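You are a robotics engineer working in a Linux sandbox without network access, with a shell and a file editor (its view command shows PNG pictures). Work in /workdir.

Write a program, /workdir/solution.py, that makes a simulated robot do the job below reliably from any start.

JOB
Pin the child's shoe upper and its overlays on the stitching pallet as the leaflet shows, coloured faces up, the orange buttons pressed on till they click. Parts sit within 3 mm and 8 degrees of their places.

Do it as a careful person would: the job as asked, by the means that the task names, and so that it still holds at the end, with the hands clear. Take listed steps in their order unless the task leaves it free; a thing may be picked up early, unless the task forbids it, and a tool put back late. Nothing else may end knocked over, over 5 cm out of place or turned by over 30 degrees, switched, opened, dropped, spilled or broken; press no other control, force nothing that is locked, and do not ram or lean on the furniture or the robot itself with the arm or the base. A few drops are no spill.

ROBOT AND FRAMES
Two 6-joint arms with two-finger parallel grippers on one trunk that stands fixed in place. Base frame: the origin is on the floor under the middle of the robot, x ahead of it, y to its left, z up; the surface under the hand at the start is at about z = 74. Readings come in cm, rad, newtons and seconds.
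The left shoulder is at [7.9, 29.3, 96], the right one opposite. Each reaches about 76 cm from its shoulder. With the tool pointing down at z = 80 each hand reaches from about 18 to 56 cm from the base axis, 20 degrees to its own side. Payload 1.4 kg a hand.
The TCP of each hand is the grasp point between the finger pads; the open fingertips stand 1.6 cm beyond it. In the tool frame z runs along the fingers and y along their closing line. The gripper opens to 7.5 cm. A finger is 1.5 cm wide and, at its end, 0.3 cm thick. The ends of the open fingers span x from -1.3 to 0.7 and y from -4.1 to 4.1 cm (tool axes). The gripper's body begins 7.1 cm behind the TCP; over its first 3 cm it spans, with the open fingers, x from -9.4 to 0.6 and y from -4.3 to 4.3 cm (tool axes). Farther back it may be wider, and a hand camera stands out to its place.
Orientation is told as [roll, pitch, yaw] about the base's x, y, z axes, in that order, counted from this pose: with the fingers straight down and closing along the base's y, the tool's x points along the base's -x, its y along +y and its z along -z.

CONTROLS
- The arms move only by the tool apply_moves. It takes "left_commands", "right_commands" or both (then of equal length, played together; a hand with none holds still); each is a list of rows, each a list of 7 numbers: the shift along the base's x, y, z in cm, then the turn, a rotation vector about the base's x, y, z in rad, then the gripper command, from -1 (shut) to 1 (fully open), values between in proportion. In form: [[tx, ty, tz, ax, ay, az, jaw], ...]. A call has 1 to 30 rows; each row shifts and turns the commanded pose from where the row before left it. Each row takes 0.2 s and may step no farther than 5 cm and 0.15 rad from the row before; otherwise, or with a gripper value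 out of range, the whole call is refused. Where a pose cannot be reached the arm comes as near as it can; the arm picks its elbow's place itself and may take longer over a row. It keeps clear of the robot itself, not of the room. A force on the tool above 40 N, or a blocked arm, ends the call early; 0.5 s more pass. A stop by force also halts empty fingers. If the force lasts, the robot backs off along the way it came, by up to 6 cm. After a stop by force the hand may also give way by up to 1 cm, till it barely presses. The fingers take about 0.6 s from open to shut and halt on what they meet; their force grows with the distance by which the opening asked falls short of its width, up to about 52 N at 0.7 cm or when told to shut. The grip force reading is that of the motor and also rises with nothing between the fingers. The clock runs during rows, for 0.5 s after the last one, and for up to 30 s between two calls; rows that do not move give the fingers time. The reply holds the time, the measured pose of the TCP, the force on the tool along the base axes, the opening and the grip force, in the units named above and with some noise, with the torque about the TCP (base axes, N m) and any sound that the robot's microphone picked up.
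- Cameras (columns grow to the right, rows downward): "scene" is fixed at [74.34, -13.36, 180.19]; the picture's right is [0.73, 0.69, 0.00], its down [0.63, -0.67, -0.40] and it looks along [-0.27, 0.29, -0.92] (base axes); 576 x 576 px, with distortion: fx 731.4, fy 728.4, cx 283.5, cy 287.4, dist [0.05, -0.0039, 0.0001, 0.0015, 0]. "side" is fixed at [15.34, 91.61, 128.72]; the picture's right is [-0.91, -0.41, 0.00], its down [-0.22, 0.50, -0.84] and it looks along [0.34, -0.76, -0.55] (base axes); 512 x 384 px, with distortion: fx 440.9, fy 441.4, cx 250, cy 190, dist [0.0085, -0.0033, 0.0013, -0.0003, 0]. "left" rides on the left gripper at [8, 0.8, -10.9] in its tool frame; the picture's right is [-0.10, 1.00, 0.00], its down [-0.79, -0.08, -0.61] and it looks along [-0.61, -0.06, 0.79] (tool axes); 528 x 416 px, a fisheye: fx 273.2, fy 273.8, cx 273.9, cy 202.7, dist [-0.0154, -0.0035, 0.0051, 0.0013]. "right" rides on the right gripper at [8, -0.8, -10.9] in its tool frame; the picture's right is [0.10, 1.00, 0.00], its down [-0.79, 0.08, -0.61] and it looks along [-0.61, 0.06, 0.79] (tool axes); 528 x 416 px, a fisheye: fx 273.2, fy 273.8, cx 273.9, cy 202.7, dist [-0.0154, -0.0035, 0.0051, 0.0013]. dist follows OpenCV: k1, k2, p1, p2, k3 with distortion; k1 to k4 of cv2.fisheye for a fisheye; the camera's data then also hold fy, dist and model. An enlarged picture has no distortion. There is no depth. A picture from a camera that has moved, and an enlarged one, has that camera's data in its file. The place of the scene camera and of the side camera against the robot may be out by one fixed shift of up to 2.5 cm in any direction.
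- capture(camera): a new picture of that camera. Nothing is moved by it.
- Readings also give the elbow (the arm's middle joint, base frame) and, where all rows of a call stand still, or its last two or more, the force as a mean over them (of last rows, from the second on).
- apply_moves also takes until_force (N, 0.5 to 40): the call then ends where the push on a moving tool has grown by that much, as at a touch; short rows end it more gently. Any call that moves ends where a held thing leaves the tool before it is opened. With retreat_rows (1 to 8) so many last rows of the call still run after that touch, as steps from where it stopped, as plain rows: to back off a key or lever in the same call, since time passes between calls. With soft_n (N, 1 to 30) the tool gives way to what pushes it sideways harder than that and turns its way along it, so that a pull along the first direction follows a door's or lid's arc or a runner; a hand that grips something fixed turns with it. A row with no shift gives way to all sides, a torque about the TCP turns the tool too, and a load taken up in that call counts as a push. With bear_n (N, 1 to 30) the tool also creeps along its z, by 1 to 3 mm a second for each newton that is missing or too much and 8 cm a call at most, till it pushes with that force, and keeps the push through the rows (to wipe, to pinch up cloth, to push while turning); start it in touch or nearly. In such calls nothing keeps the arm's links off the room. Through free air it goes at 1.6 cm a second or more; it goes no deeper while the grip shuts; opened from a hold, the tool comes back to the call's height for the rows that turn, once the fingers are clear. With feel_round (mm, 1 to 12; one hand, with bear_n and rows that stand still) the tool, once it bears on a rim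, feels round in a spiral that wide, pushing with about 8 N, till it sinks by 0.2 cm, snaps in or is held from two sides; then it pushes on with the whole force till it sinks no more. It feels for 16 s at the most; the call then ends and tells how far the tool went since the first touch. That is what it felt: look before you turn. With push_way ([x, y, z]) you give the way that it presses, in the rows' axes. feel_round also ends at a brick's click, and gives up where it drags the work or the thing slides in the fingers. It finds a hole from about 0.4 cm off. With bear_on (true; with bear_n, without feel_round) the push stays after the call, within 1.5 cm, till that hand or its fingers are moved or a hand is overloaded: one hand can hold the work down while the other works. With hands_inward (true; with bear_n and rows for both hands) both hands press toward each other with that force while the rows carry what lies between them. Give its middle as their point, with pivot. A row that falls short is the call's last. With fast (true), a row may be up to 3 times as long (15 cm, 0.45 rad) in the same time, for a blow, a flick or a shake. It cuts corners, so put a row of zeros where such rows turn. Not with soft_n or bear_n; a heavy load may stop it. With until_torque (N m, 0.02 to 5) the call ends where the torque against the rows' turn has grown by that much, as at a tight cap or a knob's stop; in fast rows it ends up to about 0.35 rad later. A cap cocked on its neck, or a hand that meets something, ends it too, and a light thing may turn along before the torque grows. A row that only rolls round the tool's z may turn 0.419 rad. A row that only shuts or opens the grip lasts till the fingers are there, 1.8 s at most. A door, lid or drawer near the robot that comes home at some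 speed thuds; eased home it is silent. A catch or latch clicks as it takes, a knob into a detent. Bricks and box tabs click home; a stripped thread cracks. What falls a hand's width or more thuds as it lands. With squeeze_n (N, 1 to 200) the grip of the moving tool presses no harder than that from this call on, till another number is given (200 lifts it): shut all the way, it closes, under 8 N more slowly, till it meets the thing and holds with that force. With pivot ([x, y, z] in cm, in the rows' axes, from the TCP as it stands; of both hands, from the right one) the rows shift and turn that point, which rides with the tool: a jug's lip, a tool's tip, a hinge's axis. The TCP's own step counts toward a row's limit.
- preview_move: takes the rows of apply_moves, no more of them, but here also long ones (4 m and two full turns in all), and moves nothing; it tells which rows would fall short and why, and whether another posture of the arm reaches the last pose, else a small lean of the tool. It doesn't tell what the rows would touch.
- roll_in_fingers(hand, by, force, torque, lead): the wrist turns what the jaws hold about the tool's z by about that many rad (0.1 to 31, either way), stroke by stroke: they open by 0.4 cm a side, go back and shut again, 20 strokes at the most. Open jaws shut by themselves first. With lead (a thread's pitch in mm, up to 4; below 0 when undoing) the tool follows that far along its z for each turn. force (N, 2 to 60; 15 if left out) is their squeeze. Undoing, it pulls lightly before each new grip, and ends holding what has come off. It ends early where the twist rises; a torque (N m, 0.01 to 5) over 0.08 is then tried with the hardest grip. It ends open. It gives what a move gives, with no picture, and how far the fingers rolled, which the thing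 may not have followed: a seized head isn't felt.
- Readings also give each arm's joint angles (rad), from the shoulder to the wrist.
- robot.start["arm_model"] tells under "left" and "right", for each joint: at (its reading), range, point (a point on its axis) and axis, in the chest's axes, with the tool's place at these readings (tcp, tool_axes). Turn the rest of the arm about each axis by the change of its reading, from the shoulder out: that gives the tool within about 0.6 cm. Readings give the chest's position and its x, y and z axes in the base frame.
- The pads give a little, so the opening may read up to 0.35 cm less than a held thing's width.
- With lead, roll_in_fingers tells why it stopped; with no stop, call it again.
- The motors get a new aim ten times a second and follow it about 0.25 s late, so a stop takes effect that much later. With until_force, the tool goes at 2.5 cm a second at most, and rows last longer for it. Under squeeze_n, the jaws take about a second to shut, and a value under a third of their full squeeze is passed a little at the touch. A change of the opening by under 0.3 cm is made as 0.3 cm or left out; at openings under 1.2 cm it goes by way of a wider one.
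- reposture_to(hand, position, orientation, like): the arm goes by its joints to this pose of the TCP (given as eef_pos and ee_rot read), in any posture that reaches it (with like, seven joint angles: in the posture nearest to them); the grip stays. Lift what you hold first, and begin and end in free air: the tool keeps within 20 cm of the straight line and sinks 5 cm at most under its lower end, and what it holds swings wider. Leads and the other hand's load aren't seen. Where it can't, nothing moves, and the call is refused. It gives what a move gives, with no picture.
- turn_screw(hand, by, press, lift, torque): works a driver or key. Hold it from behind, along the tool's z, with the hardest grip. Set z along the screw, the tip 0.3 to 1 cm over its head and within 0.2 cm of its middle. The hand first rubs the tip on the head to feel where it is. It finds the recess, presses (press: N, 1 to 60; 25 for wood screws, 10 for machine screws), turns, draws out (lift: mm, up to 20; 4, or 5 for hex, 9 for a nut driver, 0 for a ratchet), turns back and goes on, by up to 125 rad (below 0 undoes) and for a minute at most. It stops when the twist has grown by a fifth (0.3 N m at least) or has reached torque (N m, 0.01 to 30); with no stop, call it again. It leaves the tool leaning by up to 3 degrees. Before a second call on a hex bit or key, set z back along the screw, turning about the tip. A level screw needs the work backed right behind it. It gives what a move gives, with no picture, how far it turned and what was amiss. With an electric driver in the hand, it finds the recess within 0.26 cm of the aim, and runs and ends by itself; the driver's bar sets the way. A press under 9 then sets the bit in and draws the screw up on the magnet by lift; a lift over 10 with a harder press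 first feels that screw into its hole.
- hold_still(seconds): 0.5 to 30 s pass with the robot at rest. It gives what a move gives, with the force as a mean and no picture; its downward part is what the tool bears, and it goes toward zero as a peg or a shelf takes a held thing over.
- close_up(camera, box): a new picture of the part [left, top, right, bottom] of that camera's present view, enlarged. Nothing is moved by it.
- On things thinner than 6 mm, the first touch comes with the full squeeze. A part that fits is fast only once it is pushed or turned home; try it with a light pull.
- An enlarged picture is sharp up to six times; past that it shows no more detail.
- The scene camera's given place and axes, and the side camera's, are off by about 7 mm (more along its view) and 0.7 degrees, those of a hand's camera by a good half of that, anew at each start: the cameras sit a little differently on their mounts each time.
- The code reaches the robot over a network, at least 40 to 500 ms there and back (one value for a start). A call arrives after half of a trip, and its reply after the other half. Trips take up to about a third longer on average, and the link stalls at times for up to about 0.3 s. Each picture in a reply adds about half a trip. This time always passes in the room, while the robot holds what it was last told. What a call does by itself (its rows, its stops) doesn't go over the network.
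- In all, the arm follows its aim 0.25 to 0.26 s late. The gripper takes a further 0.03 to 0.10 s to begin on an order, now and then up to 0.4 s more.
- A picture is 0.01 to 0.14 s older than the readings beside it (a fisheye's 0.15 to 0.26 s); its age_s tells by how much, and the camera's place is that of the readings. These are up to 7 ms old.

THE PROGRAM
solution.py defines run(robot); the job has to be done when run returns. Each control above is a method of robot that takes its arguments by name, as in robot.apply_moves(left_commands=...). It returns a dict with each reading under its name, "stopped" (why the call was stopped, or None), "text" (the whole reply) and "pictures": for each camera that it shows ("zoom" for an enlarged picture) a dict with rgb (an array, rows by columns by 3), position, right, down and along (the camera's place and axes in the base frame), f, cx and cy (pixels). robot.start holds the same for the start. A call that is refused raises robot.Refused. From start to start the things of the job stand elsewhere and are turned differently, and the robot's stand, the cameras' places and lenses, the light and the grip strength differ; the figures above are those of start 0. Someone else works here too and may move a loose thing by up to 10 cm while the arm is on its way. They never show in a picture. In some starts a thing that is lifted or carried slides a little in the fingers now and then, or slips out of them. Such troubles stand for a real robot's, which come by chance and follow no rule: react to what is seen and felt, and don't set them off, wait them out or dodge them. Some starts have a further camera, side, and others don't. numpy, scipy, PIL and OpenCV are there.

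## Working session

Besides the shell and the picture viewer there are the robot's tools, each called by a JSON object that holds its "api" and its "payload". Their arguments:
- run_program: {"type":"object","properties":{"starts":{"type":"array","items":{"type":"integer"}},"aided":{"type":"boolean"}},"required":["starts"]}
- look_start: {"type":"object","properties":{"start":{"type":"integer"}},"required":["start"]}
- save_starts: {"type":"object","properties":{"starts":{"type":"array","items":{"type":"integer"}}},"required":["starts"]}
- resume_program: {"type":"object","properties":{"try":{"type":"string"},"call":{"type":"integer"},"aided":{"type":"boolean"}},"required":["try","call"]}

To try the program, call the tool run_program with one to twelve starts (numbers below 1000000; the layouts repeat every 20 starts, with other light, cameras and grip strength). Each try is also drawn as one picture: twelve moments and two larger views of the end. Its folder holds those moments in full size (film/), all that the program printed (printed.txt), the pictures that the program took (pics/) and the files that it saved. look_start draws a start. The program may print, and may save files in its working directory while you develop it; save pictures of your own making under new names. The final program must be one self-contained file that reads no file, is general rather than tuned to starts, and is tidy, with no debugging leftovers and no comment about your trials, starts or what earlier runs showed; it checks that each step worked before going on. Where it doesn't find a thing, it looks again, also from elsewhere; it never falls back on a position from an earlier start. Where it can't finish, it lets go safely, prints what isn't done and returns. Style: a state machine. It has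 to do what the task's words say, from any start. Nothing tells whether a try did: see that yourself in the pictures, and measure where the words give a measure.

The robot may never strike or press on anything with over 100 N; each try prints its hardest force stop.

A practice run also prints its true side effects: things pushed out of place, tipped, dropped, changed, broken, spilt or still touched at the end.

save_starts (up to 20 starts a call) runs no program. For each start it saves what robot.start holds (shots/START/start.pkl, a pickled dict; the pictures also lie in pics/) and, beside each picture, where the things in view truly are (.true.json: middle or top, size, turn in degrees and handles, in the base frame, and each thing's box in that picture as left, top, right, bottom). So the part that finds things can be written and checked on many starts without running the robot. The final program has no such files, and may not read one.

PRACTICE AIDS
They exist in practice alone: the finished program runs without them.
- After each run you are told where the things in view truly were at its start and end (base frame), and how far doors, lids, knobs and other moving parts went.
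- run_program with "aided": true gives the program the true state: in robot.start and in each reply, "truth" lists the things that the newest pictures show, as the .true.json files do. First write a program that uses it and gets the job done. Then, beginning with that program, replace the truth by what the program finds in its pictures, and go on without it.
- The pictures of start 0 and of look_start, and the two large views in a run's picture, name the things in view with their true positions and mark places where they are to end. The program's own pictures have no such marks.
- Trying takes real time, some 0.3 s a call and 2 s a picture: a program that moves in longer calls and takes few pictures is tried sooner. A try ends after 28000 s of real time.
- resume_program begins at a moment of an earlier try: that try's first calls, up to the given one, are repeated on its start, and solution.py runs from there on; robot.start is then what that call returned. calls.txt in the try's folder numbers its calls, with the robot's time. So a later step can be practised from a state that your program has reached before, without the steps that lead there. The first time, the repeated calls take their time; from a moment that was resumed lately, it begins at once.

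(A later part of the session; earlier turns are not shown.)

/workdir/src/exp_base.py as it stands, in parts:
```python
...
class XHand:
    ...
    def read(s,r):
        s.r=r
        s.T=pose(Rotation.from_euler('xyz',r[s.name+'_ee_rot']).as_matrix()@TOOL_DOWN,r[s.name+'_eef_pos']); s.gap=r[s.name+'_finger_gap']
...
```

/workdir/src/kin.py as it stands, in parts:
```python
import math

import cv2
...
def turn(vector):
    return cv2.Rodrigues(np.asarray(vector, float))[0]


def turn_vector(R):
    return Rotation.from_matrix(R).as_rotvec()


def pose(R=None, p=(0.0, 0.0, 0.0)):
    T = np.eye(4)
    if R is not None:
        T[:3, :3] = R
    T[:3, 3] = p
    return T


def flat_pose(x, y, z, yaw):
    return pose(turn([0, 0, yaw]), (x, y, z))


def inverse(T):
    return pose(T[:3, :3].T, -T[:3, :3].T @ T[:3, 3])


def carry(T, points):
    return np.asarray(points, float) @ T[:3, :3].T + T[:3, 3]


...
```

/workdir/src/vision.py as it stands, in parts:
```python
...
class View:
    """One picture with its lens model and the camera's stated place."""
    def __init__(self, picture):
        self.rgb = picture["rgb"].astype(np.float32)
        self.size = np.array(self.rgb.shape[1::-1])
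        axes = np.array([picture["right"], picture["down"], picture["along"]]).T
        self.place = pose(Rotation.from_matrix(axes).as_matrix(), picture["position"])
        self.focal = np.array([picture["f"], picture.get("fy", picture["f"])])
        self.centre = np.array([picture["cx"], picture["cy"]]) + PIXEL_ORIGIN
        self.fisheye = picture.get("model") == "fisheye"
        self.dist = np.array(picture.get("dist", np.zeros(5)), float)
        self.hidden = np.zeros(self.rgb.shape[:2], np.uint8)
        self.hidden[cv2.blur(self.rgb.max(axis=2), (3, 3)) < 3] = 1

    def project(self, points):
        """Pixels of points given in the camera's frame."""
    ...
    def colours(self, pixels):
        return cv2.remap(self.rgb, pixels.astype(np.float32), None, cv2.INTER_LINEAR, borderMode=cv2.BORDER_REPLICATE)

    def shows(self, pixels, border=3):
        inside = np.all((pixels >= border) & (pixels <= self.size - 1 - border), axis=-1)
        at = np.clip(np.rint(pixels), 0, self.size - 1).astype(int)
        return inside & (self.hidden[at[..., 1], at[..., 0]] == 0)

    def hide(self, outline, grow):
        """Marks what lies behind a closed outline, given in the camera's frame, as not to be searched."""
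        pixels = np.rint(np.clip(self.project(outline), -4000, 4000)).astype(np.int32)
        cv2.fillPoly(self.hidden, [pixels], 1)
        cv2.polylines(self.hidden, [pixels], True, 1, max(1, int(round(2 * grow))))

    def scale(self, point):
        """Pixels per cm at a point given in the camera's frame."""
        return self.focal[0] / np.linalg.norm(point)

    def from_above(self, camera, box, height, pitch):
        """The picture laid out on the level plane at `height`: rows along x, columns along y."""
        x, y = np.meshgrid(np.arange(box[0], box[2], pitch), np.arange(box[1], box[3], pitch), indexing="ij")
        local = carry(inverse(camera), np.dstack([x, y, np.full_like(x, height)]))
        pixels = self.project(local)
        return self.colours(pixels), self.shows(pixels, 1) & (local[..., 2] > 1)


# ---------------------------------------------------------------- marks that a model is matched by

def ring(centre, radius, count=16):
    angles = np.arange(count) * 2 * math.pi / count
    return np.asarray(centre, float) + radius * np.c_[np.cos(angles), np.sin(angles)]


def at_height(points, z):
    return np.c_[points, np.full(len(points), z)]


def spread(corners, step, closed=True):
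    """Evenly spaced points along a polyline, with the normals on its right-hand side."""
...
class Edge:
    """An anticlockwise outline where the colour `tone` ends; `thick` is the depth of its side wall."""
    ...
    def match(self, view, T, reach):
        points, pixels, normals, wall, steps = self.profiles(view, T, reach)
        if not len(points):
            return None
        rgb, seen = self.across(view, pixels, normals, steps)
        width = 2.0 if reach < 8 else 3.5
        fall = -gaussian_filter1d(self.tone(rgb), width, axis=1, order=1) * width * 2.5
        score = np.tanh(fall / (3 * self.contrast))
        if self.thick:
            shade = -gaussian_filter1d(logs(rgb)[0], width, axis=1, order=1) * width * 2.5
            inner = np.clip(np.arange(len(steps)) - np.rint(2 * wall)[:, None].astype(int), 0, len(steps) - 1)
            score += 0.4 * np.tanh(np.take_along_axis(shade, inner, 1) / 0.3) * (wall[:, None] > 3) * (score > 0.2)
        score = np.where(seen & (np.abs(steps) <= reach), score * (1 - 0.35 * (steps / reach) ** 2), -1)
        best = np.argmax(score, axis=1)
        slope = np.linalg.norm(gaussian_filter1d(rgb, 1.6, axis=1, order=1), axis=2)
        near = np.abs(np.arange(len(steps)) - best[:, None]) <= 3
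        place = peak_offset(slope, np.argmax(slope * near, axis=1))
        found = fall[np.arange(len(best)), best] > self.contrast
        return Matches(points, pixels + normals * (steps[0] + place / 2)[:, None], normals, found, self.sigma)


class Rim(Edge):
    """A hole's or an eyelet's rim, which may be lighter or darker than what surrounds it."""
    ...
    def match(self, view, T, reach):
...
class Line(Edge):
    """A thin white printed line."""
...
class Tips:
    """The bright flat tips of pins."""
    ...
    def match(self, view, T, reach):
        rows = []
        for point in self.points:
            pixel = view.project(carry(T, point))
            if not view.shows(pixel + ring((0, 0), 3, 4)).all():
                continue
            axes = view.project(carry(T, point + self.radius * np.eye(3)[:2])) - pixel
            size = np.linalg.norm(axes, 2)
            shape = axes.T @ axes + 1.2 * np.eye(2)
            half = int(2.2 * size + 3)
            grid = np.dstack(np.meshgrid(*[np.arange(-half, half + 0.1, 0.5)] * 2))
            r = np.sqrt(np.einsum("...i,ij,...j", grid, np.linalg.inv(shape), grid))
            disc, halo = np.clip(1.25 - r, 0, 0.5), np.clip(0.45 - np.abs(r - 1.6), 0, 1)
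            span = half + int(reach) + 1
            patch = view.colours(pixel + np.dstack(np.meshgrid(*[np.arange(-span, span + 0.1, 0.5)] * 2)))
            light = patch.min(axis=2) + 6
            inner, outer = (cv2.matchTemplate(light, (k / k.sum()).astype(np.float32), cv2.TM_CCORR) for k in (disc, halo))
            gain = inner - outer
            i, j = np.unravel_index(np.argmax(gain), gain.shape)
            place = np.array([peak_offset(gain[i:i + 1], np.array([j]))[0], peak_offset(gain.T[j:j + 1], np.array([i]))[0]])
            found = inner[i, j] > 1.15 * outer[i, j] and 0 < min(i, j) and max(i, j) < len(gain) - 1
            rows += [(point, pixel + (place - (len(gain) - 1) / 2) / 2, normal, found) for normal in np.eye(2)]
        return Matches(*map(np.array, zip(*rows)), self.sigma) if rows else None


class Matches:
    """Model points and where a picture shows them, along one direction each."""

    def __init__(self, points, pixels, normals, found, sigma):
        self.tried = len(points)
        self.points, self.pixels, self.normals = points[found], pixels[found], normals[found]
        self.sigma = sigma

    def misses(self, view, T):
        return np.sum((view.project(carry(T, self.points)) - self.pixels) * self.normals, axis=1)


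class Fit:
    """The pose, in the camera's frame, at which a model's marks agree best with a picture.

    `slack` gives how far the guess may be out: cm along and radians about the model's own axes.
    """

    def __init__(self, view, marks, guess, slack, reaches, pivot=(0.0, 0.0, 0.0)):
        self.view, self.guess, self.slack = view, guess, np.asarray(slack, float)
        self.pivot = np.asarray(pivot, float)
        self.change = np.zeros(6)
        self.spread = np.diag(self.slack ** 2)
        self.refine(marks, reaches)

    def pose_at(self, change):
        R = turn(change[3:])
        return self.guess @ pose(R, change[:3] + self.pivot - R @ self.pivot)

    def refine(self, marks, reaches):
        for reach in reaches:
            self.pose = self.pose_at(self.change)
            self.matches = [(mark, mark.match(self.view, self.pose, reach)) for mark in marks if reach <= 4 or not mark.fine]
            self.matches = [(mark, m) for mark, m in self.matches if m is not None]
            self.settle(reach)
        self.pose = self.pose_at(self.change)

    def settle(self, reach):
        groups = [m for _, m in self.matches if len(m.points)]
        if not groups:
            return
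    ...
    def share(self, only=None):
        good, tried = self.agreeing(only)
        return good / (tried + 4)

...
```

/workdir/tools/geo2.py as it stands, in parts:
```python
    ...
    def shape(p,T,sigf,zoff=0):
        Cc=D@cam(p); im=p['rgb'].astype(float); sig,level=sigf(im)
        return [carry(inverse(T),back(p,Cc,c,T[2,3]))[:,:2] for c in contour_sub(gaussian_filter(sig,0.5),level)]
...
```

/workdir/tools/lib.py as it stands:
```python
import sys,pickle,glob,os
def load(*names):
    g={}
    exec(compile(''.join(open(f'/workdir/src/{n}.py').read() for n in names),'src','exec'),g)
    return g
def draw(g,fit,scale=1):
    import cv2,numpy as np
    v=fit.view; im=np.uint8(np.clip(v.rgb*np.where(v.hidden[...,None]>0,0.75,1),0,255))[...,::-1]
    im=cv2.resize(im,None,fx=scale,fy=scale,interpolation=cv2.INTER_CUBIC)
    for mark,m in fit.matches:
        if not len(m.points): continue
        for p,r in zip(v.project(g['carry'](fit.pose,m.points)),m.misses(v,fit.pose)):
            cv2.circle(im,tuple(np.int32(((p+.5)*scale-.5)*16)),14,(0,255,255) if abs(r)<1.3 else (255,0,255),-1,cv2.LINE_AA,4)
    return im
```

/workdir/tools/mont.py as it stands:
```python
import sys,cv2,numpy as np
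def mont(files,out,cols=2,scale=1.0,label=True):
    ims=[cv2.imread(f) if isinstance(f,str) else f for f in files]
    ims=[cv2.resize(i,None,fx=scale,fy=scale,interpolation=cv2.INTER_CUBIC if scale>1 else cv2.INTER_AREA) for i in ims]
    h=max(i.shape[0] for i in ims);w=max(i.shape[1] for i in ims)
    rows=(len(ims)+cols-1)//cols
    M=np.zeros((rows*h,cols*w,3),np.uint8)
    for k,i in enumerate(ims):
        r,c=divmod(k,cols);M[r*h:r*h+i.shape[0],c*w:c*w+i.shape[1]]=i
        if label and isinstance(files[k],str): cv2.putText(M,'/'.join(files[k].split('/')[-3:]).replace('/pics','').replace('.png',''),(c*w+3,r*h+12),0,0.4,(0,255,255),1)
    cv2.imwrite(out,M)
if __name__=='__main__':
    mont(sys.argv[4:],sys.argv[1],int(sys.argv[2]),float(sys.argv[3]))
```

View /workdir/start0/pics/000_scene.png

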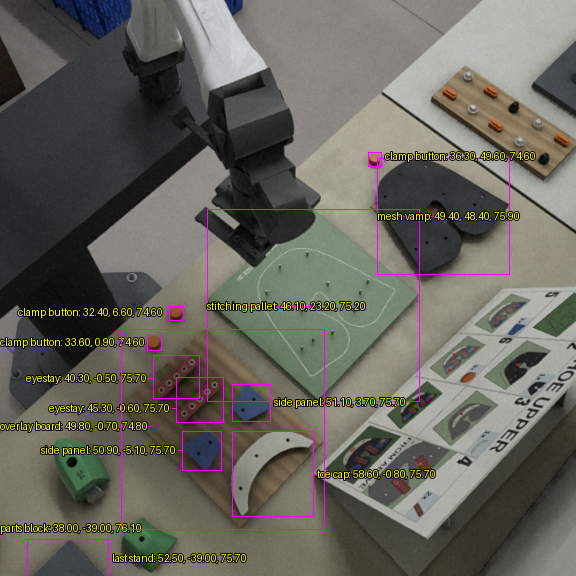

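```bash
cd /workdir && python3 -c "
import pickle
for run in ['004_start2','005_start4']:
    L=pickle.load(open(f'runs/{run}/log.pkl','rb'))
    for i,p in enumerate(L): print(run,i,p['cam'],p['tag'],p['box'],p.get('gap'),p['T'][:3,3].round(1) if 'T' in p else '')
" | head -90; ls runs/004_start2/pics | head -5; cat shots/0/pics/000_scene.true.json | head -c 2500
```

```text
004_start2 0 scene pal [np.float64(192.1913115726838), np.float64(244.8470821299614), np.float64(382.1913115726838), np.float64(434.8470821299614)] None 
004_start2 1 scene vamp [np.float64(376.2344940519068), np.float64(294.7578290714524), np.float64(536.2344940519067), np.float64(454.7578290714524)] None 
004_start2 2 scene toe [np.float64(74.37615042696893), np.float64(366.93620566323773), np.float64(194.37615042696893), np.float64(486.93620566323773)] None 
004_start2 3 scene side [np.float64(115.98193177177069), np.float64(332.41564516212884), np.float64(211.9819317717707), np.float64(428.41564516212884)] None 
004_start2 4 scene side [np.float64(62.82216551625024), np.float64(332.5944164588092), np.float64(158.82216551625024), np.float64(428.5944164588092)] None 
004_start2 5 scene eye [np.float64(91.3664872966215), np.float64(298.26370207451595), np.float64(187.3664872966215), np.float64(394.26370207451595)] None 
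004_start2 6 left pal None 7.5 [42.3 17.7 92. ]
004_start2 7 left pal [140, 10, 410, 280] 7.5 [42.3 17.7 92. ]
004_start2 8 left pal None 7.5 [42.3 17.8 81.8]
004_start2 9 left pal [120, 0, 420, 300] 7.5 [42.3 17.8 81.8]
004_start2 10 left fing None 4.9 [42.3 17.8 81.8]
004_start2 11 left fing [200, 110, 340, 250] 4.9 [42.3 17.8 81.8]
004_start2 12 left fing None 2.3 [42.3 17.8 81.9]
004_start2 13 left fing [200, 110, 340, 250] 2.3 [42.3 17.8 81.9]
004_start2 14 left fing None 0.0 [42.3 17.8 81.8]
004_start2 15 left fing [200, 110, 340, 250] 0.0 [42.3 17.8 81.8]
004_start2 16 left pal None 7.49 [44.3 18.  81.8]
004_start2 17 left pal [120, 0, 420, 300] 7.49 [44.3 18.  81.8]
004_start2 18 left pal None 7.49 [45.5 17.7 82.3]
004_start2 19 left pal [120, 0, 420, 300] 7.49 [45.5 17.7 82.3]
004_start2 20 left vamp None 7.49 [47.4 46.  88.2]
004_start2 21 left vamp [140, 30, 410, 300] 7.49 [47.4 46.  88.2]
004_start2 22 left vamp None 7.49 [49.2 45.9 80.6]
004_start2 23 left vamp [120, 0, 420, 300] 7.49 [49.2 45.9 80.6]
004_start2 24 right board None 7.5 [48.5 -8.5 81. ]
004_start2 25 right board [160, 30, 380, 250] 7.5 [48.5 -8.5 81. ]
004_start2 26 right board [200, 100, 340, 240] 7.5 [48.5 -8.5 81. ]
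004_start2 27 right board None 7.5 [58.7 -8.  80.6]
004_start2 28 right board [160, 100, 380, 320] 7.5 [58.7 -8.  80.6]
004_start2 29 right fing None 4.9 [58.7 -8.  80.6]
004_start2 30 right fing [200, 110, 340, 250] 4.9 [58.7 -8.  80.6]
004_start2 31 right fing None 2.3 [58.7 -8.  80.6]
004_start2 32 right fing [200, 110, 340, 250] 2.3 [58.7 -8.  80.6]
004_start2 33 right fing None 0.0 [58.7 -8.  80.6]
004_start2 34 right fing [200, 110, 340, 250] 0.0 [58.7 -8.  80.6]
005_start4 0 left pal None 7.51 [44.2 12.2 81.4]
005_start4 1 left pal [190, 0, 350, 160] 7.51 [44.2 12.2 81.4]
005_start4 2 left pal [190, 100, 350, 260] 7.51 [44.2 12.2 81.4]
005_start4 3 left pal [0, 0, 528, 416] 7.51 [44.2 12.2 81.4]
005_start4 4 left pal None 7.51 [43.3 12.3 80.8]
005_start4 5 left pal [190, 40, 350, 200] 7.51 [43.3 12.3 80.8]
005_start4 6 left pal [190, 120, 350, 280] 7.51 [43.3 12.3 80.8]
005_start4 7 left pal None 7.51 [46.3 12.1 81.1]
005_start4 8 left pal [190, 40, 350, 200] 7.51 [46.3 12.1 81.1]
005_start4 9 left pal [190, 120, 350, 280] 7.51 [46.3 12.1 81.1]
005_start4 10 right side None 7.51 [37.8 -8.  91. ]
005_start4 11 right side [200, 100, 340, 240] 7.51 [37.8 -8.  91. ]
005_start4 12 right side [230, 130, 318, 218] 7.51 [37.8 -8.  91. ]
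005_start4 13 right side None 7.51 [37.8 -8.  91. ]
005_start4 14 right side [200, 100, 340, 240] 7.51 [37.8 -8.  91. ]
000_left.json
000_left.png
000_right.json
000_right.png
000_scene.json
{"time_s": 0.0, "things": [{"name": "stitching pallet", "centre": [46.1, 23.2, 75.2], "size": [23.6, 23.6, 2.4], "yaw": -90.0, "tilt": 0, "foot_top_z": [74.0, 76.4], "box": [207, 209, 419, 401]}, {"name": "mesh vamp", "centre": [49.4, 48.4, 75.9], "size": [19.6, 18.5, 0.4], "yaw": -96.0, "tilt": 0, "foot_top_z": [75.7, 76.1], "box": [377, 158, 509, 274]}, {"name": "toe cap", "centre": [58.6, -0.8, 75.7], "size": [14.2, 5.9, 0.2], "yaw": -91.0, "tilt": 0, "foot_top_z": [75.6, 75.8], "box": [232, 431, 313, 516]}, {"name": "eyestay", "centre": [45.3, -0.6, 75.7], "size": [1.8, 8.2, 0.2], "yaw": -1.0, "tilt": 0, "foot_top_z": [75.6, 75.8], "box": [176, 377, 223, 422]}, {"name": "side panel", "centre": [51.1, 3.7, 75.7], "size": [4.2, 5.1, 0.2], "yaw": 89.0, "tilt": 0, "foot_top_z": [75.6, 75.8], "box": [232, 384, 270, 421]}, {"name": "eyestay", "centre": [40.3, -0.5, 75.7], "size": [1.8, 8.2, 0.2], "yaw": -1.0, "tilt": 0, "foot_top_z": [75.6, 75.8], "box": [153, 355, 199, 398]}, {"name": "side panel", "centre": [50.9, -5.1, 75.7], "size": [4.2, 5.1, 0.2], "yaw": -91.0, "tilt": 0, "foot_top_z": [75.6, 75.8], "box": [182, 431, 221, 470]}, {"name": "clamp button", "centre": [36.3, 49.6, 74.6], "size": [2.0, 2.0, 1.3], "yaw": 86.0, "tilt": 0, "foot_top_z": [74.0, 75.3], "box": [368, 152, 381, 166]}, {"name": "clamp button", "centre": [33.6, 0.9, 74.6], "size": [2.0, 2.0, 1.3], "yaw": -170.0, "tilt": 0, "foot_top_z": [74.0, 75.3], "box": [147, 335, 161, 350]}, {"name": "clamp button", "centre": [32.4, 6.6, 74.6], "size": [2.0, 2.0, 1.3], "yaw": -66.0, "tilt": 0, "foot_top_z": [74.0, 75.3], "box":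 [169, 306, 183, 320]}, {"name": "thumb screw", "centre": [38.0, -41.8, 77.3], "size": [2.6, 2.6, 5.0], "yaw": -90.0, "tilt": 0, "foot_top_z": [74.8, 79.8]}, {"name": "last thimble", "centre": [38.0, -36.2, 77.3], "size": [2.1, 2.0, 3.5], "yaw": -90.0, "tilt": 0, "foot_top_z": [75.6, 79.1]}, {"name": "parts block", "centre": [38.0, -39.0, 76.1], "size": [11.0, 4.4, 4.2], "yaw": -90.0, "tilt": 0, "foot_top_z": [74.0, 78.2], "box": [-11, 539, -1, 559]}, {"name": "last forepart", "centre": [45.5, -59.2, 76.2], "size": [8.3, 14.0, 4.3], "yaw": -86.0, "tilt": 0, "foot_top_z": [74.0, 78.3]}, {"name": "overlay board", "centre": [49.8, -0.7, 74.8], "size": [17.0, 25.0, 1.6], "yaw": -91.0, "tilt": 0, "foot_top_z": [74.0, 75.6], "box": [121, 329, 324, 529]}, {"name": "last stand", "centre": [52.5, -39.0, 75.7], "size": [12.0, 26.0, 3.4], "yaw": -180.0, "tilt": 0, "foot_top_z": [74.0,
```

```bash
cd /workdir && python3 -c "
import pickle,sys,cv2
sys.path.insert(0,'tools')
from mont import mont
L=pickle.load(open('runs/004_start2/log.pkl','rb'))
mont([L[i]['rgb'][...,::-1] for i in (8,22,24,27,11,15)],'/tmp/m.png',3,1.0)
"
```

```text
(no output)
```

View /tmp/m.png

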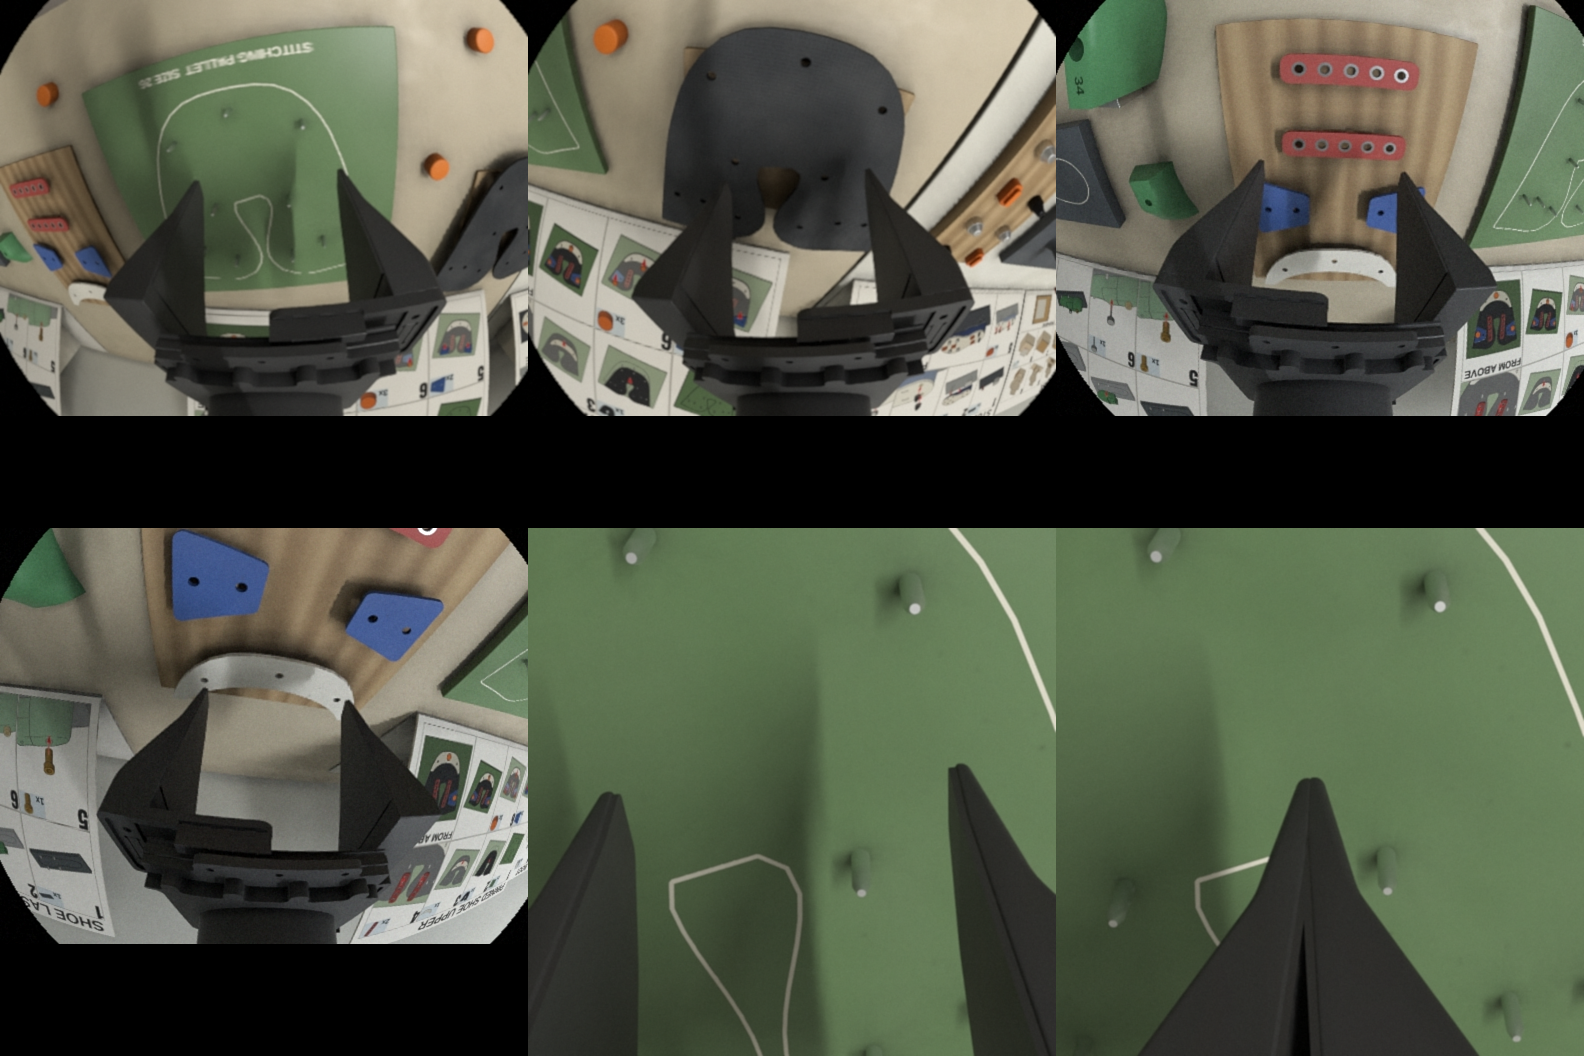

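```bash
cd /workdir && cat > tools/fing3.py <<'E'
from lib import *
g=load('kin','vision','shapes'); globals().update(g)
from scipy.optimize import least_squares
from mont import mont
np.set_printoptions(precision=3,suppress=True,linewidth=170)
FACE=pose(np.array([[0,0,1.],[1,0,0],[0,1,0]]),(0.65,0,0))
def marks(gap):
    out=[]
    for part,step in (([(1.35,-2.7),(0.78,-1.38)],.1),([(0.68,-1.1),(0.2,1.4)],.1),([(0.12,1.6),(0.04,1.6)],.02)):
        c=np.array(part)+[gap/2,0]
        out+=[Edge(c,0,0,dark,step,0.08,closed=False),Edge((c*[-1,1])[::-1],0,0,dark,step,0.08,closed=False)]
    return out
G=[];ims=[]
for run in ('004_start2','004_start9'):
    L=pickle.load(open(f'runs/{run}/log.pkl','rb'))
    for cam in('left','right'):
        ps=sorted([p for p in L if p['box'] is not None and p['cam']==cam and p['gap']>1 and p['tag'] in('fing','pal','board') and p['box'][2]-p['box'][0]>=140],key=lambda p:p['gap'])
        T=None;fs=[]
        for p in ps:
            v=View(p)
            if T is None:
                T=inverse(v.place)@p['T']@FACE
                f=max((Fit(v,marks(p['gap']),T@pose(None,(a,b,0)),[.5,.5,.3,.003,.003,.003],[25,12,6,3,2]) for a in(-.6,0,.6) for b in(-.5,0,.5)),key=lambda f:f.share())
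            else: f=Fit(v,marks(p['gap']),T,[.5,.5,.5,.005,.005,.005],[8,6,3,2])
            print(run,cam,p['gap'],p['box'],'%.2f'%f.share(),(inverse(p['T'])@v.place@f.pose)[:3,3])
            if f.share()>.6: T=f.pose; fs.append((p,f)); ims.append(draw(g,f))
        G.append(fs)
mont(ims[:6],'/tmp/m.png',3)
def res(x,show=False):
    r=[];o={}
    for k,fs in enumerate(G):
        d=x[5+6*k:11+6*k]; T=fs[0][1].pose@pose(turn(d[3:]),d[:3])
        r.append(turn_vector((inverse(fs[0][0]['T'])@fs[0][1].view.place@T@inverse(FACE))[:3,:3])/0.007)
        for p,f in fs:
            rr=[]
            for i,(mark,m) in enumerate(f.matches):
                P=m.points.copy()
                if not len(P): continue
                s=np.sign(P[:,0]); z=P[:,1]
                if abs(mark.normals[0,1])>.9: pass
                elif z.max()<-1.2: P[:,0]+=s*(x[0]+x[1]*(z+1.2))
                else: P[:,0]+=s*(x[2]+x[3]*(z+1.2))
                e=np.sum((f.view.project(carry(T,P))-m.pixels)*m.normals,1); r.append(e/.3); rr.append(np.median(e))
            if show: print('  ',p['gap'],np.array(rr))
        if show: print((inverse(p['T'])@f.view.place@T)[:3,3],np.degrees(turn_vector((inverse(p['T'])@f.view.place@T@inverse(FACE))[:3,:3])))
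    return np.r_[np.concatenate(r),x[4]]
s=least_squares(res,np.zeros(5+6*len(G)),loss='cauchy',x_scale='jac'); print(s.x[:4],np.std(res(s.x,True))*.3)
E
python3 tools/fing3.py
```

```text
004_start2 left 2.3 [200, 110, 340, 250] 0.93 [ 1.071 -0.253 -0.998]
004_start2 left 4.9 [200, 110, 340, 250] 0.93 [ 0.865 -0.307 -0.655]
004_start2 left 7.49 [120, 0, 420, 300] 0.96 [ 0.752 -0.358 -0.509]
004_start2 left 7.49 [120, 0, 420, 300] 0.96 [ 0.76  -0.233 -0.529]
004_start2 left 7.5 [140, 10, 410, 280] 0.96 [ 0.751 -0.304 -0.486]
004_start2 left 7.5 [120, 0, 420, 300] 0.96 [ 0.751 -0.306 -0.512]
004_start2 right 2.3 [200, 110, 340, 250] 0.91 [ 1.303  0.134 -0.688]
004_start2 right 4.9 [200, 110, 340, 250] 0.93 [ 1.101  0.164 -0.403]
004_start2 right 7.5 [160, 30, 380, 250] 0.88 [ 1.037  0.167 -0.218]
004_start2 right 7.5 [200, 100, 340, 240] 0.69 [ 1.038  0.149 -0.222]
004_start2 right 7.5 [160, 100, 380, 320] 0.95 [ 1.007  0.182 -0.221]
004_start9 left 2.31 [200, 110, 340, 250] 0.85 [ 0.862  0.724 -0.646]
004_start9 left 4.89 [200, 110, 340, 250] 0.86 [ 0.818  0.733 -0.725]
004_start9 left 7.5 [140, 10, 410, 280] 0.90 [ 0.676  0.786 -0.568]
004_start9 left 7.5 [120, 0, 420, 300] 0.96 [ 0.695  0.736 -0.514]
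004_start9 left 7.5 [120, 0, 420, 300] 0.96 [ 0.812  0.781 -0.53 ]
004_start9 left 7.5 [120, 0, 420, 300] 0.91 [ 0.703  0.703 -0.532]
004_start9 right 2.31 [200, 110, 340, 250] 0.89 [ 0.586 -0.185 -0.476]
004_start9 right 4.89 [200, 110, 340, 250] 0.92 [ 0.422 -0.151 -0.279]
004_start9 right 7.5 [160, 30, 380, 250] 0.86 [ 0.303 -0.138 -0.092]
004_start9 right 7.5 [200, 100, 340, 240] 0.69 [ 0.304 -0.162 -0.097]
004_start9 right 7.5 [160, 100, 380, 320] 0.96 [ 0.282 -0.144 -0.074]
   2.3 [ 0.029 -0.204 -0.104 -0.048 -0.113  0.189]
   4.9 [-0.29  -0.221 -0.291  0.147]
   7.49 [-0.103  0.008  0.002  0.015  0.359  0.472]
   7.49 [0.185 0.276 0.161 0.186 0.55  0.54 ]
   7.5 [0.063 0.121 0.148 0.027 0.343 0.541]
   7.5 [0.047 0.081 0.157 0.017 0.479 0.564]
[ 0.559 -0.326 -0.14 ] [-0.128 -0.472  0.226]
   2.3 [-0.003  0.068  0.113 -0.018  0.251 -0.183]
   4.9 [ 0.016 -0.07   0.001 -0.011 -0.172]
   7.5 [-0.13  -0.052 -0.005  0.11   0.142 -0.054]
   7.5 [-0.378 -0.315]
   7.5 [-0.062 -0.028  0.035  0.047  0.134  0.046]
[0.826 0.2   0.125] [-0.311 -0.395 -0.216]
   2.31 [-0.005  0.037  0.027  0.13 ]
   4.89 [-0.57  -0.685 -0.438 -0.849 -0.304]
   7.5 [ 0.004 -0.014 -0.015 -0.035  0.001  0.157]
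   7.5 [-0.055 -0.007 -0.002  0.025  0.177 -0.185]
   7.5 [-0.093  0.026 -0.006  0.093  0.087  0.037]
   7.5 [0.053 0.131 0.054 0.098 0.214 0.309]
[ 0.517  0.702 -0.181] [-0.143 -1.021  0.11 ]
   2.31 [ 0.089  0.125  0.474  0.178  0.119 -0.212]
   4.89 [-0.365 -0.191 -0.37  -0.125 -0.157]
   7.5 [-0.252 -0.077  0.14   0.183  0.022 -0.01 ]
   7.5 [-0.114 -0.089 -0.247]
   7.5 [-0.223 -0.074  0.123  0.072 -0.034  0.062]
[ 0.093 -0.128  0.256] [ 0.087 -0.329  0.445]
[0.067 0.023 0.068 0.021] 0.28126623212275964
```

```bash
cd /workdir && cp src/vision.py src/vision_old.py && cp src/shapes.py src/shapes_old.py && python3 - <<'E'
s=open('src/vision.py').read()
a=s.index('class Matches:')
s=s[:a]
s=s.replace("return Matches(points, pixels","return Matches(view, points, pixels").replace("Matches(*map(np.array, zip(*rows)), self.sigma)","Matches(view, *map(np.array, zip(*rows)), self.sigma)")
s=s.replace("+ PIXEL_ORIGIN","- 0.5")
old=s[s.index("    def hide(self"):s.index("    def scale(self")]
new='''    def hide(self, outline, grow):
        """Marks what lies behind a closed outline, given in the camera's frame, as not to be searched."""
        pixels = np.rint(np.clip(self.project(outline), -4000, 4000)).astype(np.int32)
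        cv2.fillPoly(self.hidden, [pixels], 1)
        cv2.polylines(self.hidden, [pixels], True, 1, 2 + int(2 * grow * self.scale(outline.mean(axis=0))))

    def hide_solid(self, corners, grow):
        """The same for a small convex body."""
        hull = cv2.convexHull(self.project(corners).astype(np.float32), returnPoints=False)
        self.hide(corners[hull[:, 0]], grow)

    def copy(self):
        twin = copy.copy(self)
        twin.hidden = self.hidden.copy()
        return twin

'''
s=s.replace(old,new)
s+='''class Matches:
    """Model points and where a picture shows them, along one direction each."""

    def __init__(self, view, points, pixels, normals, found, sigma):
        self.view, self.sigma, self.tried = view, sigma, len(points)
        self.points, self.pixels, self.normals = points[found], pixels[found], normals[found]

    def misses(self, T):
        return np.sum((self.view.project(carry(T, self.points)) - self.pixels) * self.normals, axis=1)


class Fit:
    """The pose, in a camera's frame, at which a model's marks agree best with that camera's pictures.

    `slack` tells how far the guess may be out, in cm along and radians about the model's own axes;
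    marks are looked for up to `within` cm from where the guess puts them.
    """

    def __init__(self, views, marks, guess, slack, within, pivot=(0.0, 0.0, 0.0)):
        self.guess, self.slack, self.pivot = guess, np.asarray(slack, float), np.asarray(pivot, float)
        self.change = np.zeros(6)
        self.spread = np.diag(self.slack ** 2)
        self.refine(views, marks, within)

    @property
    def pose(self):
        return self.pose_at(self.change)

    def pose_at(self, change):
        R = turn(change[3:])
        return self.guess @ pose(R, change[:3] + self.pivot - R @ self.pivot)

    def refine(self, views, marks, within):
        reaches = np.array([within * view.scale(carry(self.pose, self.pivot)) for view in views])
        while True:
            reaches = np.clip(reaches, 2.0, 60.0)
            T = self.pose
            found = [(mark, mark.match(view, T, reach), reach) for view, reach in zip(views, reaches)
                     for mark in marks if reach <= 5 or not mark.fine]
            self.matches = [(mark, m) for mark, m, _ in found if m is not None]
            self.settle([(m, reach) for _, m, reach in found if m is not None and len(m.points)])
            if reaches.max() <= 2.0:
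                return
            reaches *= 0.55

    def settle(self, groups):
        if not groups:
            return
        reach, sigma = np.repeat([(reach, m.sigma) for m, reach in groups], [len(m.points) for m, _ in groups], 0).T

        def misses(change):
            T = self.pose_at(change)
            return np.concatenate([m.misses(T) for m, _ in groups])

        miss = misses(self.change)
        J = np.stack([misses(self.change + 1e-4 * e) - miss for e in np.eye(6)], 1) / 1e-4
        for part in (1.0, 0.7, 0.5, 0.35, 0.25, 0.25):
            weight = (1 + (miss / np.maximum(part * reach, 0.8)) ** 2) ** -2 / (sigma * reach / 2) ** 2
            self.spread = np.linalg.inv(J.T @ (J * weight[:, None]) + np.diag(self.slack ** -2))
            self.change = self.change - self.spread @ (J.T @ (weight * miss) + self.change / self.slack ** 2)
            miss = misses(self.change)

    def agreeing(self, only=None):
        """How many of the visible samples agree with the pose, and how many were visible."""
        groups = [m for mark, m in self.matches if only is None or mark in only]
        return sum(int(np.sum(np.abs(m.misses(self.pose)) < 1.3)) for m in groups), sum(m.tried for m in groups)

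    def share(self, only=None):
        good, tried = self.agreeing(only)
        return good / (tried + 4)

    def doubt(self, point):
        """Standard error, in cm, of a model point's place."""
        J = np.c_[np.eye(3), np.cross(np.eye(3), np.asarray(point) - self.pivot).T]
        return math.sqrt(np.trace(J @ self.spread @ J.T))


def search(view, camera, kind, middle, span, count):
    """The likeliest level poses of a kind of thing up to `span` cm from `middle`, the best first."""
    pitch = kind.pitch
    rim = int(kind.radius / pitch) + 2
    half = np.ceil(np.broadcast_to(span, 2) / pitch).astype(int)
    x, y = np.meshgrid(*[middle[k] + pitch * np.arange(-half[k] - rim, half[k] + rim + 1) for k in (0, 1)], indexing="ij")
    local = carry(inverse(camera), np.dstack([x, y, np.full_like(x, middle[2])]))
    pixels = view.project(local)
    seen = cv2.erode(np.uint8(view.shows(pixels, 1) & (local[..., 2] > 1)), np.ones((3, 3)))
    slope = np.array(np.gradient(cv2.GaussianBlur(kind.tone(view.colours(pixels)), (0, 0), 1.2))) * 3.3
    slope = np.float32(slope * seen / np.hypot(np.hypot(*slope), 2 * kind.contrast))
    points, normals = spread(kind.outline, kind.length / 44)
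    yaws = np.linspace(0, 2 * math.pi / kind.symmetry, 1 + int(2 * math.pi / kind.symmetry * kind.radius / (1.6 * pitch)), False)
    scores = np.zeros((len(yaws), *(2 * half + 1)), np.float32)
    for score, yaw in zip(scores, yaws):
        R = turn([0, 0, yaw])[:2, :2]
        for (i, j), normal in zip(np.rint(points @ R.T / pitch).astype(int) + rim, np.float32(normals @ R.T)):
            window = slope[:, i:i + score.shape[0], j:j + score.shape[1]]
            score -= normal[0] * window[0] + normal[1] * window[1]
    best, poses = scores.max(axis=0) / len(points), []
    while len(poses) < count and best.max() > 0.2:
        i, j = np.unravel_index(np.argmax(best), best.shape)
        poses.append(flat_pose(x[i + rim, j + rim], y[i + rim, j + rim], middle[2], yaws[np.argmax(scores[:, i, j])]))
        cv2.circle(best, (int(j), int(i)), int(max(1.5, kind.radius / 3) / pitch), 0, -1)
    return poses
'''
a=s.index('    def from_above');b=s.index('# ---------------------------------------------------------------- marks')
s=s[:a].rstrip()+'\n\n\n'+s[b:]
open('src/vision.py','w').write(s)
k=open('src/kin.py').read()
k=k.replace("import math\n","import copy\nimport math\n")
open('src/kin.py','w').write(k)
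E
cat > src/shapes.py <<'E'


# ---------------------------------------------------------------- the things of the job (cm)
# A thing's frame lies in its top face. The toe of the pallet, the vamp and the toe cap points along -y.

def mirrored(half):
    return np.array(half + [(-x, y) for x, y in reversed(half)])


class Kind:
    """A sort of thing: its shape, how it shows in a picture and where it can be pinched.

    A grip is the middle between the fingers, the heading of their closing line, the width there and a cost.
    """

    def __init__(self, name, outline, thick, tone, contrast, pitch, symmetry=1, holes=(), rims=(), grips=()):
        self.name, self.outline, self.thick, self.tone, self.contrast = name, np.array(outline), thick, tone, contrast
        self.pitch, self.symmetry, self.holes, self.grips = pitch, symmetry, np.array(holes), grips
        self.radius = np.linalg.norm(self.outline, axis=1).max()
        self.length = cv2.arcLength(np.float32(outline), True)
        self.edge = Edge(outline, 0.0, thick, tone, self.length / 110, contrast)
        self.marks = [self.edge] + [Rim(centres, radius, 0.0) for centres, radius in rims]


PINS = np.array([(0.0, -7.19), (-4.715, -5.58), (4.715, -5.58), (-3.02, 0.345), (3.02, 0.345), (-2.595, 6.34),
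                 (2.595, 6.34), (-5.48, 5.0), (5.48, 5.0), (-7.655, 4.69), (7.655, 4.69)])
PIN_HEIGHT, HOLE_RADIUS = 1.39, 0.26
TOE_HOLES, PANEL_HOLES = [(0.0, 0.0), (-4.715, 1.6), (4.715, 1.6)], [(0.0, -1.1), (0.0, 1.1)]
EYELETS = [(x, 0.0) for x in (-3.0, -1.5, 0.0, 1.5, 3.0)]

PALLET = Kind("pallet", mirrored([(11.78, -11.78), (11.78, 11.78)]), 1.0, green, 0.08, 0.5, symmetry=4)
VAMP = Kind(
    "vamp",
    np.vstack([(-0.76, 0.0), mirrored([
        (-1.335, 0.42), (-1.515, 1.14), (-1.405, 1.85), (-1.235, 2.5), (-0.73, 4.06), (-0.44, 5.24), (-0.33, 6.11),
        (-0.37, 6.77), (-0.61, 7.585), (-0.97, 8.235), (-1.365, 8.81), (-2.59, 9.52), (-3.22, 9.71), (-3.88, 9.76),
        (-4.635, 9.68), (-7.19, 9.13), (-9.58, 8.74), (-9.75, 8.63), (-9.81, 8.4), (-8.715, 3.67), (-7.835, -0.5),
        (-7.55, -1.64), (-7.02, -3.39), (-6.6, -4.62), (-6.03, -5.81), (-5.325, -6.855), (-4.415, -7.745),
        (-3.24, -8.385), (-1.955, -8.655), (-0.62, -8.74)])]),
    0.4, dark, 0.1, 0.4, holes=PINS,
    grips=[((4.55, 0.48), -12.5, 6.82, 0.0), ((-4.56, 0.32), 12.5, 6.76, 0.0)])
TOE_CAP = Kind(
    "toe cap",
    mirrored([(0.62, -1.55), (1.95, -1.46), (3.23, -1.19), (4.4, -0.54), (5.31, 0.36), (6.01, 1.4), (6.58, 2.62),
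              (7.08, 4.16), (7.05, 4.31), (6.92, 4.4), (6.05, 4.4), (5.94, 4.33), (5.62, 3.9), (5.15, 3.42),
              (4.62, 2.98), (4.04, 2.61), (3.55, 2.36), (2.9, 2.09), (2.05, 1.83), (1.3, 1.69), (0.4, 1.6)]),
    0.2, white, 0.08, 0.25, holes=TOE_HOLES, rims=[(TOE_HOLES, HOLE_RADIUS)],
    grips=[((0.0, 0.03), 90.0, 3.17, 0.0)] + [
        ((side * x, y), 90 + side * angle, width, cost) for side in (-1, 1) for x, y, angle, width, cost in
        [(2.0, 0.2, 11.0, 3.2, 0.3), (3.8, 0.8, 23.0, 3.15, 1.0), (5.0, 1.7, 33.0, 2.65, 2.0), (5.75, 2.6, 43.0, 2.1, 3.0)]])
EYESTAY = Kind(
    "eyestay",
    mirrored([(3.5, -0.9), (3.73, -0.86), (3.92, -0.73), (4.05, -0.53), (4.1, -0.3), (4.1, 0.3), (4.05, 0.53),
              (3.92, 0.73), (3.73, 0.86), (3.5, 0.9)]),
    0.2, red, 0.15, 0.2, symmetry=2, holes=EYELETS[::4], rims=[(EYELETS, 0.45)],
    grips=[((0.0, 0.0), 90.0, 1.8, 0.0), ((-1.5, 0.0), 90.0, 1.8, 1.5), ((1.5, 0.0), 90.0, 1.8, 1.5)])
PANEL = Kind(
    "side panel",
    mirrored([(1.1, -2.1), (1.27, -2.06), (1.4, -1.97), (1.49, -1.82), (2.54, 1.56), (2.55, 1.78), (2.45, 1.99),
              (2.29, 2.08), (2.15, 2.1)]),
    0.2, blue, 0.15, 0.2, holes=PANEL_HOLES, rims=[(PANEL_HOLES, HOLE_RADIUS)], grips=[((0.0, 0.0), 90.0, 4.2, 0.0)])
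BUTTON = Kind("button", ring((0, 0), 1.0, 48), 1.3, orange, 0.2, 0.2, symmetry=1000, holes=[(0.0, 0.0)],
              grips=[((0.0, 0.0), angle, 2.0, 0.0) for angle in range(0, 180, 15)])

PRINTED_LINE = Line(VAMP.outline, 0.0, 0.4, 0.12)
PIN_TIPS = Tips(at_height(PINS, PIN_HEIGHT), 0.1)
E
cat > tools/lib.py <<'E'
import sys,pickle,glob,os,json,time
import numpy as np
np.set_printoptions(precision=3,suppress=True,linewidth=170)
def load(*names):
    g={}
    exec(compile(''.join(open(f'/workdir/src/{n}.py').read() for n in names),'src','exec'),g)
    return g
def draw(g,fits,v=None,scale=1):
    import cv2
    if not isinstance(fits,list): fits=[fits]
    if v is None: v=fits[0].matches[0][1].view
    im=np.uint8(np.clip(v.rgb*np.where(v.hidden[...,None]>0,0.75,1)+np.where(v.hidden[...,None]>0,[0,0,30],0),0,255))[...,::-1]
    im=cv2.resize(im,None,fx=scale,fy=scale,interpolation=cv2.INTER_CUBIC)
    for fit in fits:
      for mark,m in fit.matches:
        if not len(m.points) or m.view.rgb is not v.rgb: continue
        for p,r in zip(v.project(g['carry'](fit.pose,m.points)),m.misses(fit.pose)):
            cv2.circle(im,tuple(np.int32(((p+.5)*scale-.5)*16)),14,(0,255,255) if abs(r)<1.3 else (255,0,255),-1,cv2.LINE_AA,4)
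    return im
E
cat > tools/surv1.py <<'E'
from lib import *
g=load('kin','vision','shapes'); globals().update(g)
names={'stitching pallet':PALLET,'mesh vamp':VAMP,'toe cap':TOE_CAP,'eyestay':EYESTAY,'side panel':PANEL,'clamp button':BUTTON}
H={PALLET:75,VAMP:76.1,TOE_CAP:75.8,EYESTAY:75.8,PANEL:75.8,BUTTON:75.3}
for s in map(int,sys.argv[1:]):
    st=pickle.load(open(f'shots/{s}/start.pkl','rb')); tr=json.load(open(f'shots/{s}/pics/000_scene.true.json'))['things']
    v=View(st['pictures']['scene'])
    for n,k in names.items():
        t0=time.time()
        c=search(v,v.place,k,(46,10,H[k]),(28,52),{BUTTON:10,EYESTAY:4,PANEL:4}.get(k,2))
        t1=time.time();out=[]
        for T in c:
            f=Fit([v],k.marks,inverse(v.place)@T,[.5,.5,.02,.002,.002,.1],0.7)
            W=v.place@f.pose
            d=min(np.hypot(*(np.array(t['centre'][:2])-W[:2,3])) for t in tr if t['name']==n)
            out.append('%s%.2f(%.0f,%.0f)'%('*' if d<4 else '',f.share(),W[0,3],W[1,3]))
        print(s,k.name,'%.1fs %.1fs'%(t1-t0,time.time()-t1),' '.join(out))
E
python3 tools/surv1.py 0 1 2 3 11 12
```

```text
0 pallet 0.2s 0.1s *0.47(47,23) 0.18(47,14)
0 vamp 0.7s 0.1s *0.61(50,47) 0.35(18,38)
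0 toe cap 1.4s 0.1s *0.96(58,-2) 0.39(73,19)
0 eyestay 0.6s 0.2s *0.92(41,-1) *0.89(46,-1) *0.68(46,-3) *0.66(41,0)
0 side panel 0.9s 0.1s *0.96(52,-6) *0.96(52,3) *0.39(52,-7) *0.42(52,4)
0 button 0.1s 0.3s *0.92(35,0) *0.91(34,6) *0.96(38,48) 0.46(73,28) 0.44(51,48) 0.20(53,-9) 0.19(52,6) 0.20(51,-9) 0.20(54,6) 0.04(53,47)
1 pallet 0.1s 0.1s *0.48(56,8) 0.19(56,1)
1 vamp 0.7s 0.1s *0.86(52,36) 0.24(50,45)
1 toe cap 1.4s 0.1s *0.96(61,-16) *0.38(62,-13)
1 eyestay 0.6s 0.1s *0.96(44,-15) *0.93(50,-15) *0.75(50,-14) *0.75(44,-17)
1 side panel 0.9s 0.2s *0.96(55,-11) *0.96(55,-20) *0.46(55,-21) *0.41(55,-10)
1 button 0.1s 0.3s *0.87(40,-4) *0.87(40,3) *0.86(38,29) 0.24(54,-24) 0.24(55,-24) 0.04(53,36) 0.21(65,-20) 0.20(55,37) 0.18(65,-8) 0.24(59,-20)
2 pallet 0.2s 0.1s *0.46(48,17) 0.25(54,18)
2 vamp 0.6s 0.1s *0.39(51,45) 0.28(32,23)
2 toe cap 1.4s 0.1s *0.96(61,-7) 0.31(72,25)
2 eyestay 0.6s 0.1s *0.91(49,-8) *0.89(44,-8) *0.69(49,-7) *0.66(44,-10)
2 side panel 0.9s 0.2s *0.96(55,-12) *0.96(55,-3) *0.61(55,-3) *0.47(56,-13)
2 button 0.1s 0.3s *0.83(36,-1) 0.68(72,31) *0.70(45,33) *0.83(34,35) 0.28(68,13) 0.27(68,12) 0.25(56,-16) 0.26(54,-16) 0.00(53,45) 0.30(70,42)
3 pallet 0.1s 0.1s *0.96(51,19) 0.38(51,11)
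3 vamp 0.7s 0.1s *0.73(55,47) 0.21(59,47)
3 toe cap 1.3s 0.1s 0.96(58,-4) 0.38(71,14)
3 eyestay 0.6s 0.1s *0.96(41,-4) *0.96(46,-4) 0.71(41,-3) 0.70(46,-3)
3 side panel 0.8s 0.1s *0.96(52,-8) *0.96(51,0) 0.46(52,1) *0.46(52,-9)
3 button 0.1s 0.2s *0.79(33,11) 0.44(42,-39) *0.83(57,35) *0.89(40,45) 0.29(53,-12) 0.38(57,48) 0.18(58,47) 0.25(51,-12) 0.36(43,-41) 0.22(62,-8)
11 pallet 0.1s 0.1s *0.70(57,21) 0.25(71,20)
11 vamp 0.6s 0.1s *0.68(53,46) 0.23(48,23)
11 toe cap 1.5s 0.1s *0.96(55,-3) *0.91(55,-3)
11 eyestay 0.7s 0.2s *0.84(38,-3) *0.78(43,-3) *0.56(38,-2) *0.59(43,-2)
11 side panel 1.0s 0.2s *0.96(48,1) *0.96(49,-8) *0.48(49,2) *0.46(49,-9)
11 button 0.1s 0.3s *0.75(37,10) *0.75(38,37) 0.22(49,-11) 0.29(54,47) 0.22(56,47) 0.23(47,-11) 0.22(49,4) 0.23(59,-7) 0.17(47,40) 0.25(50,-11)
12 pallet 0.1s 0.1s *0.90(55,11) 0.40(61,12)
12 vamp 0.7s 0.1s *0.57(52,39) 0.18(56,39)
12 toe cap 1.3s 0.1s *0.96(57,-15) 0.33(68,6)
12 eyestay 0.7s 0.2s *0.94(41,-15) *0.93(46,-15) *0.68(46,-16) *0.68(46,-13)
12 side panel 0.9s 0.2s *0.95(52,-19) *0.96(51,-10) *0.44(52,-10) *0.39(51,-20)
12 button 0.1s 0.3s *0.77(33,20) *0.79(38,17) *0.43(32,13) 0.25(58,61) 0.26(48,57) 0.29(38,57) 0.68(43,62) 0.20(73,-5) 0.30(52,-23) 0.18(73,-6)
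```

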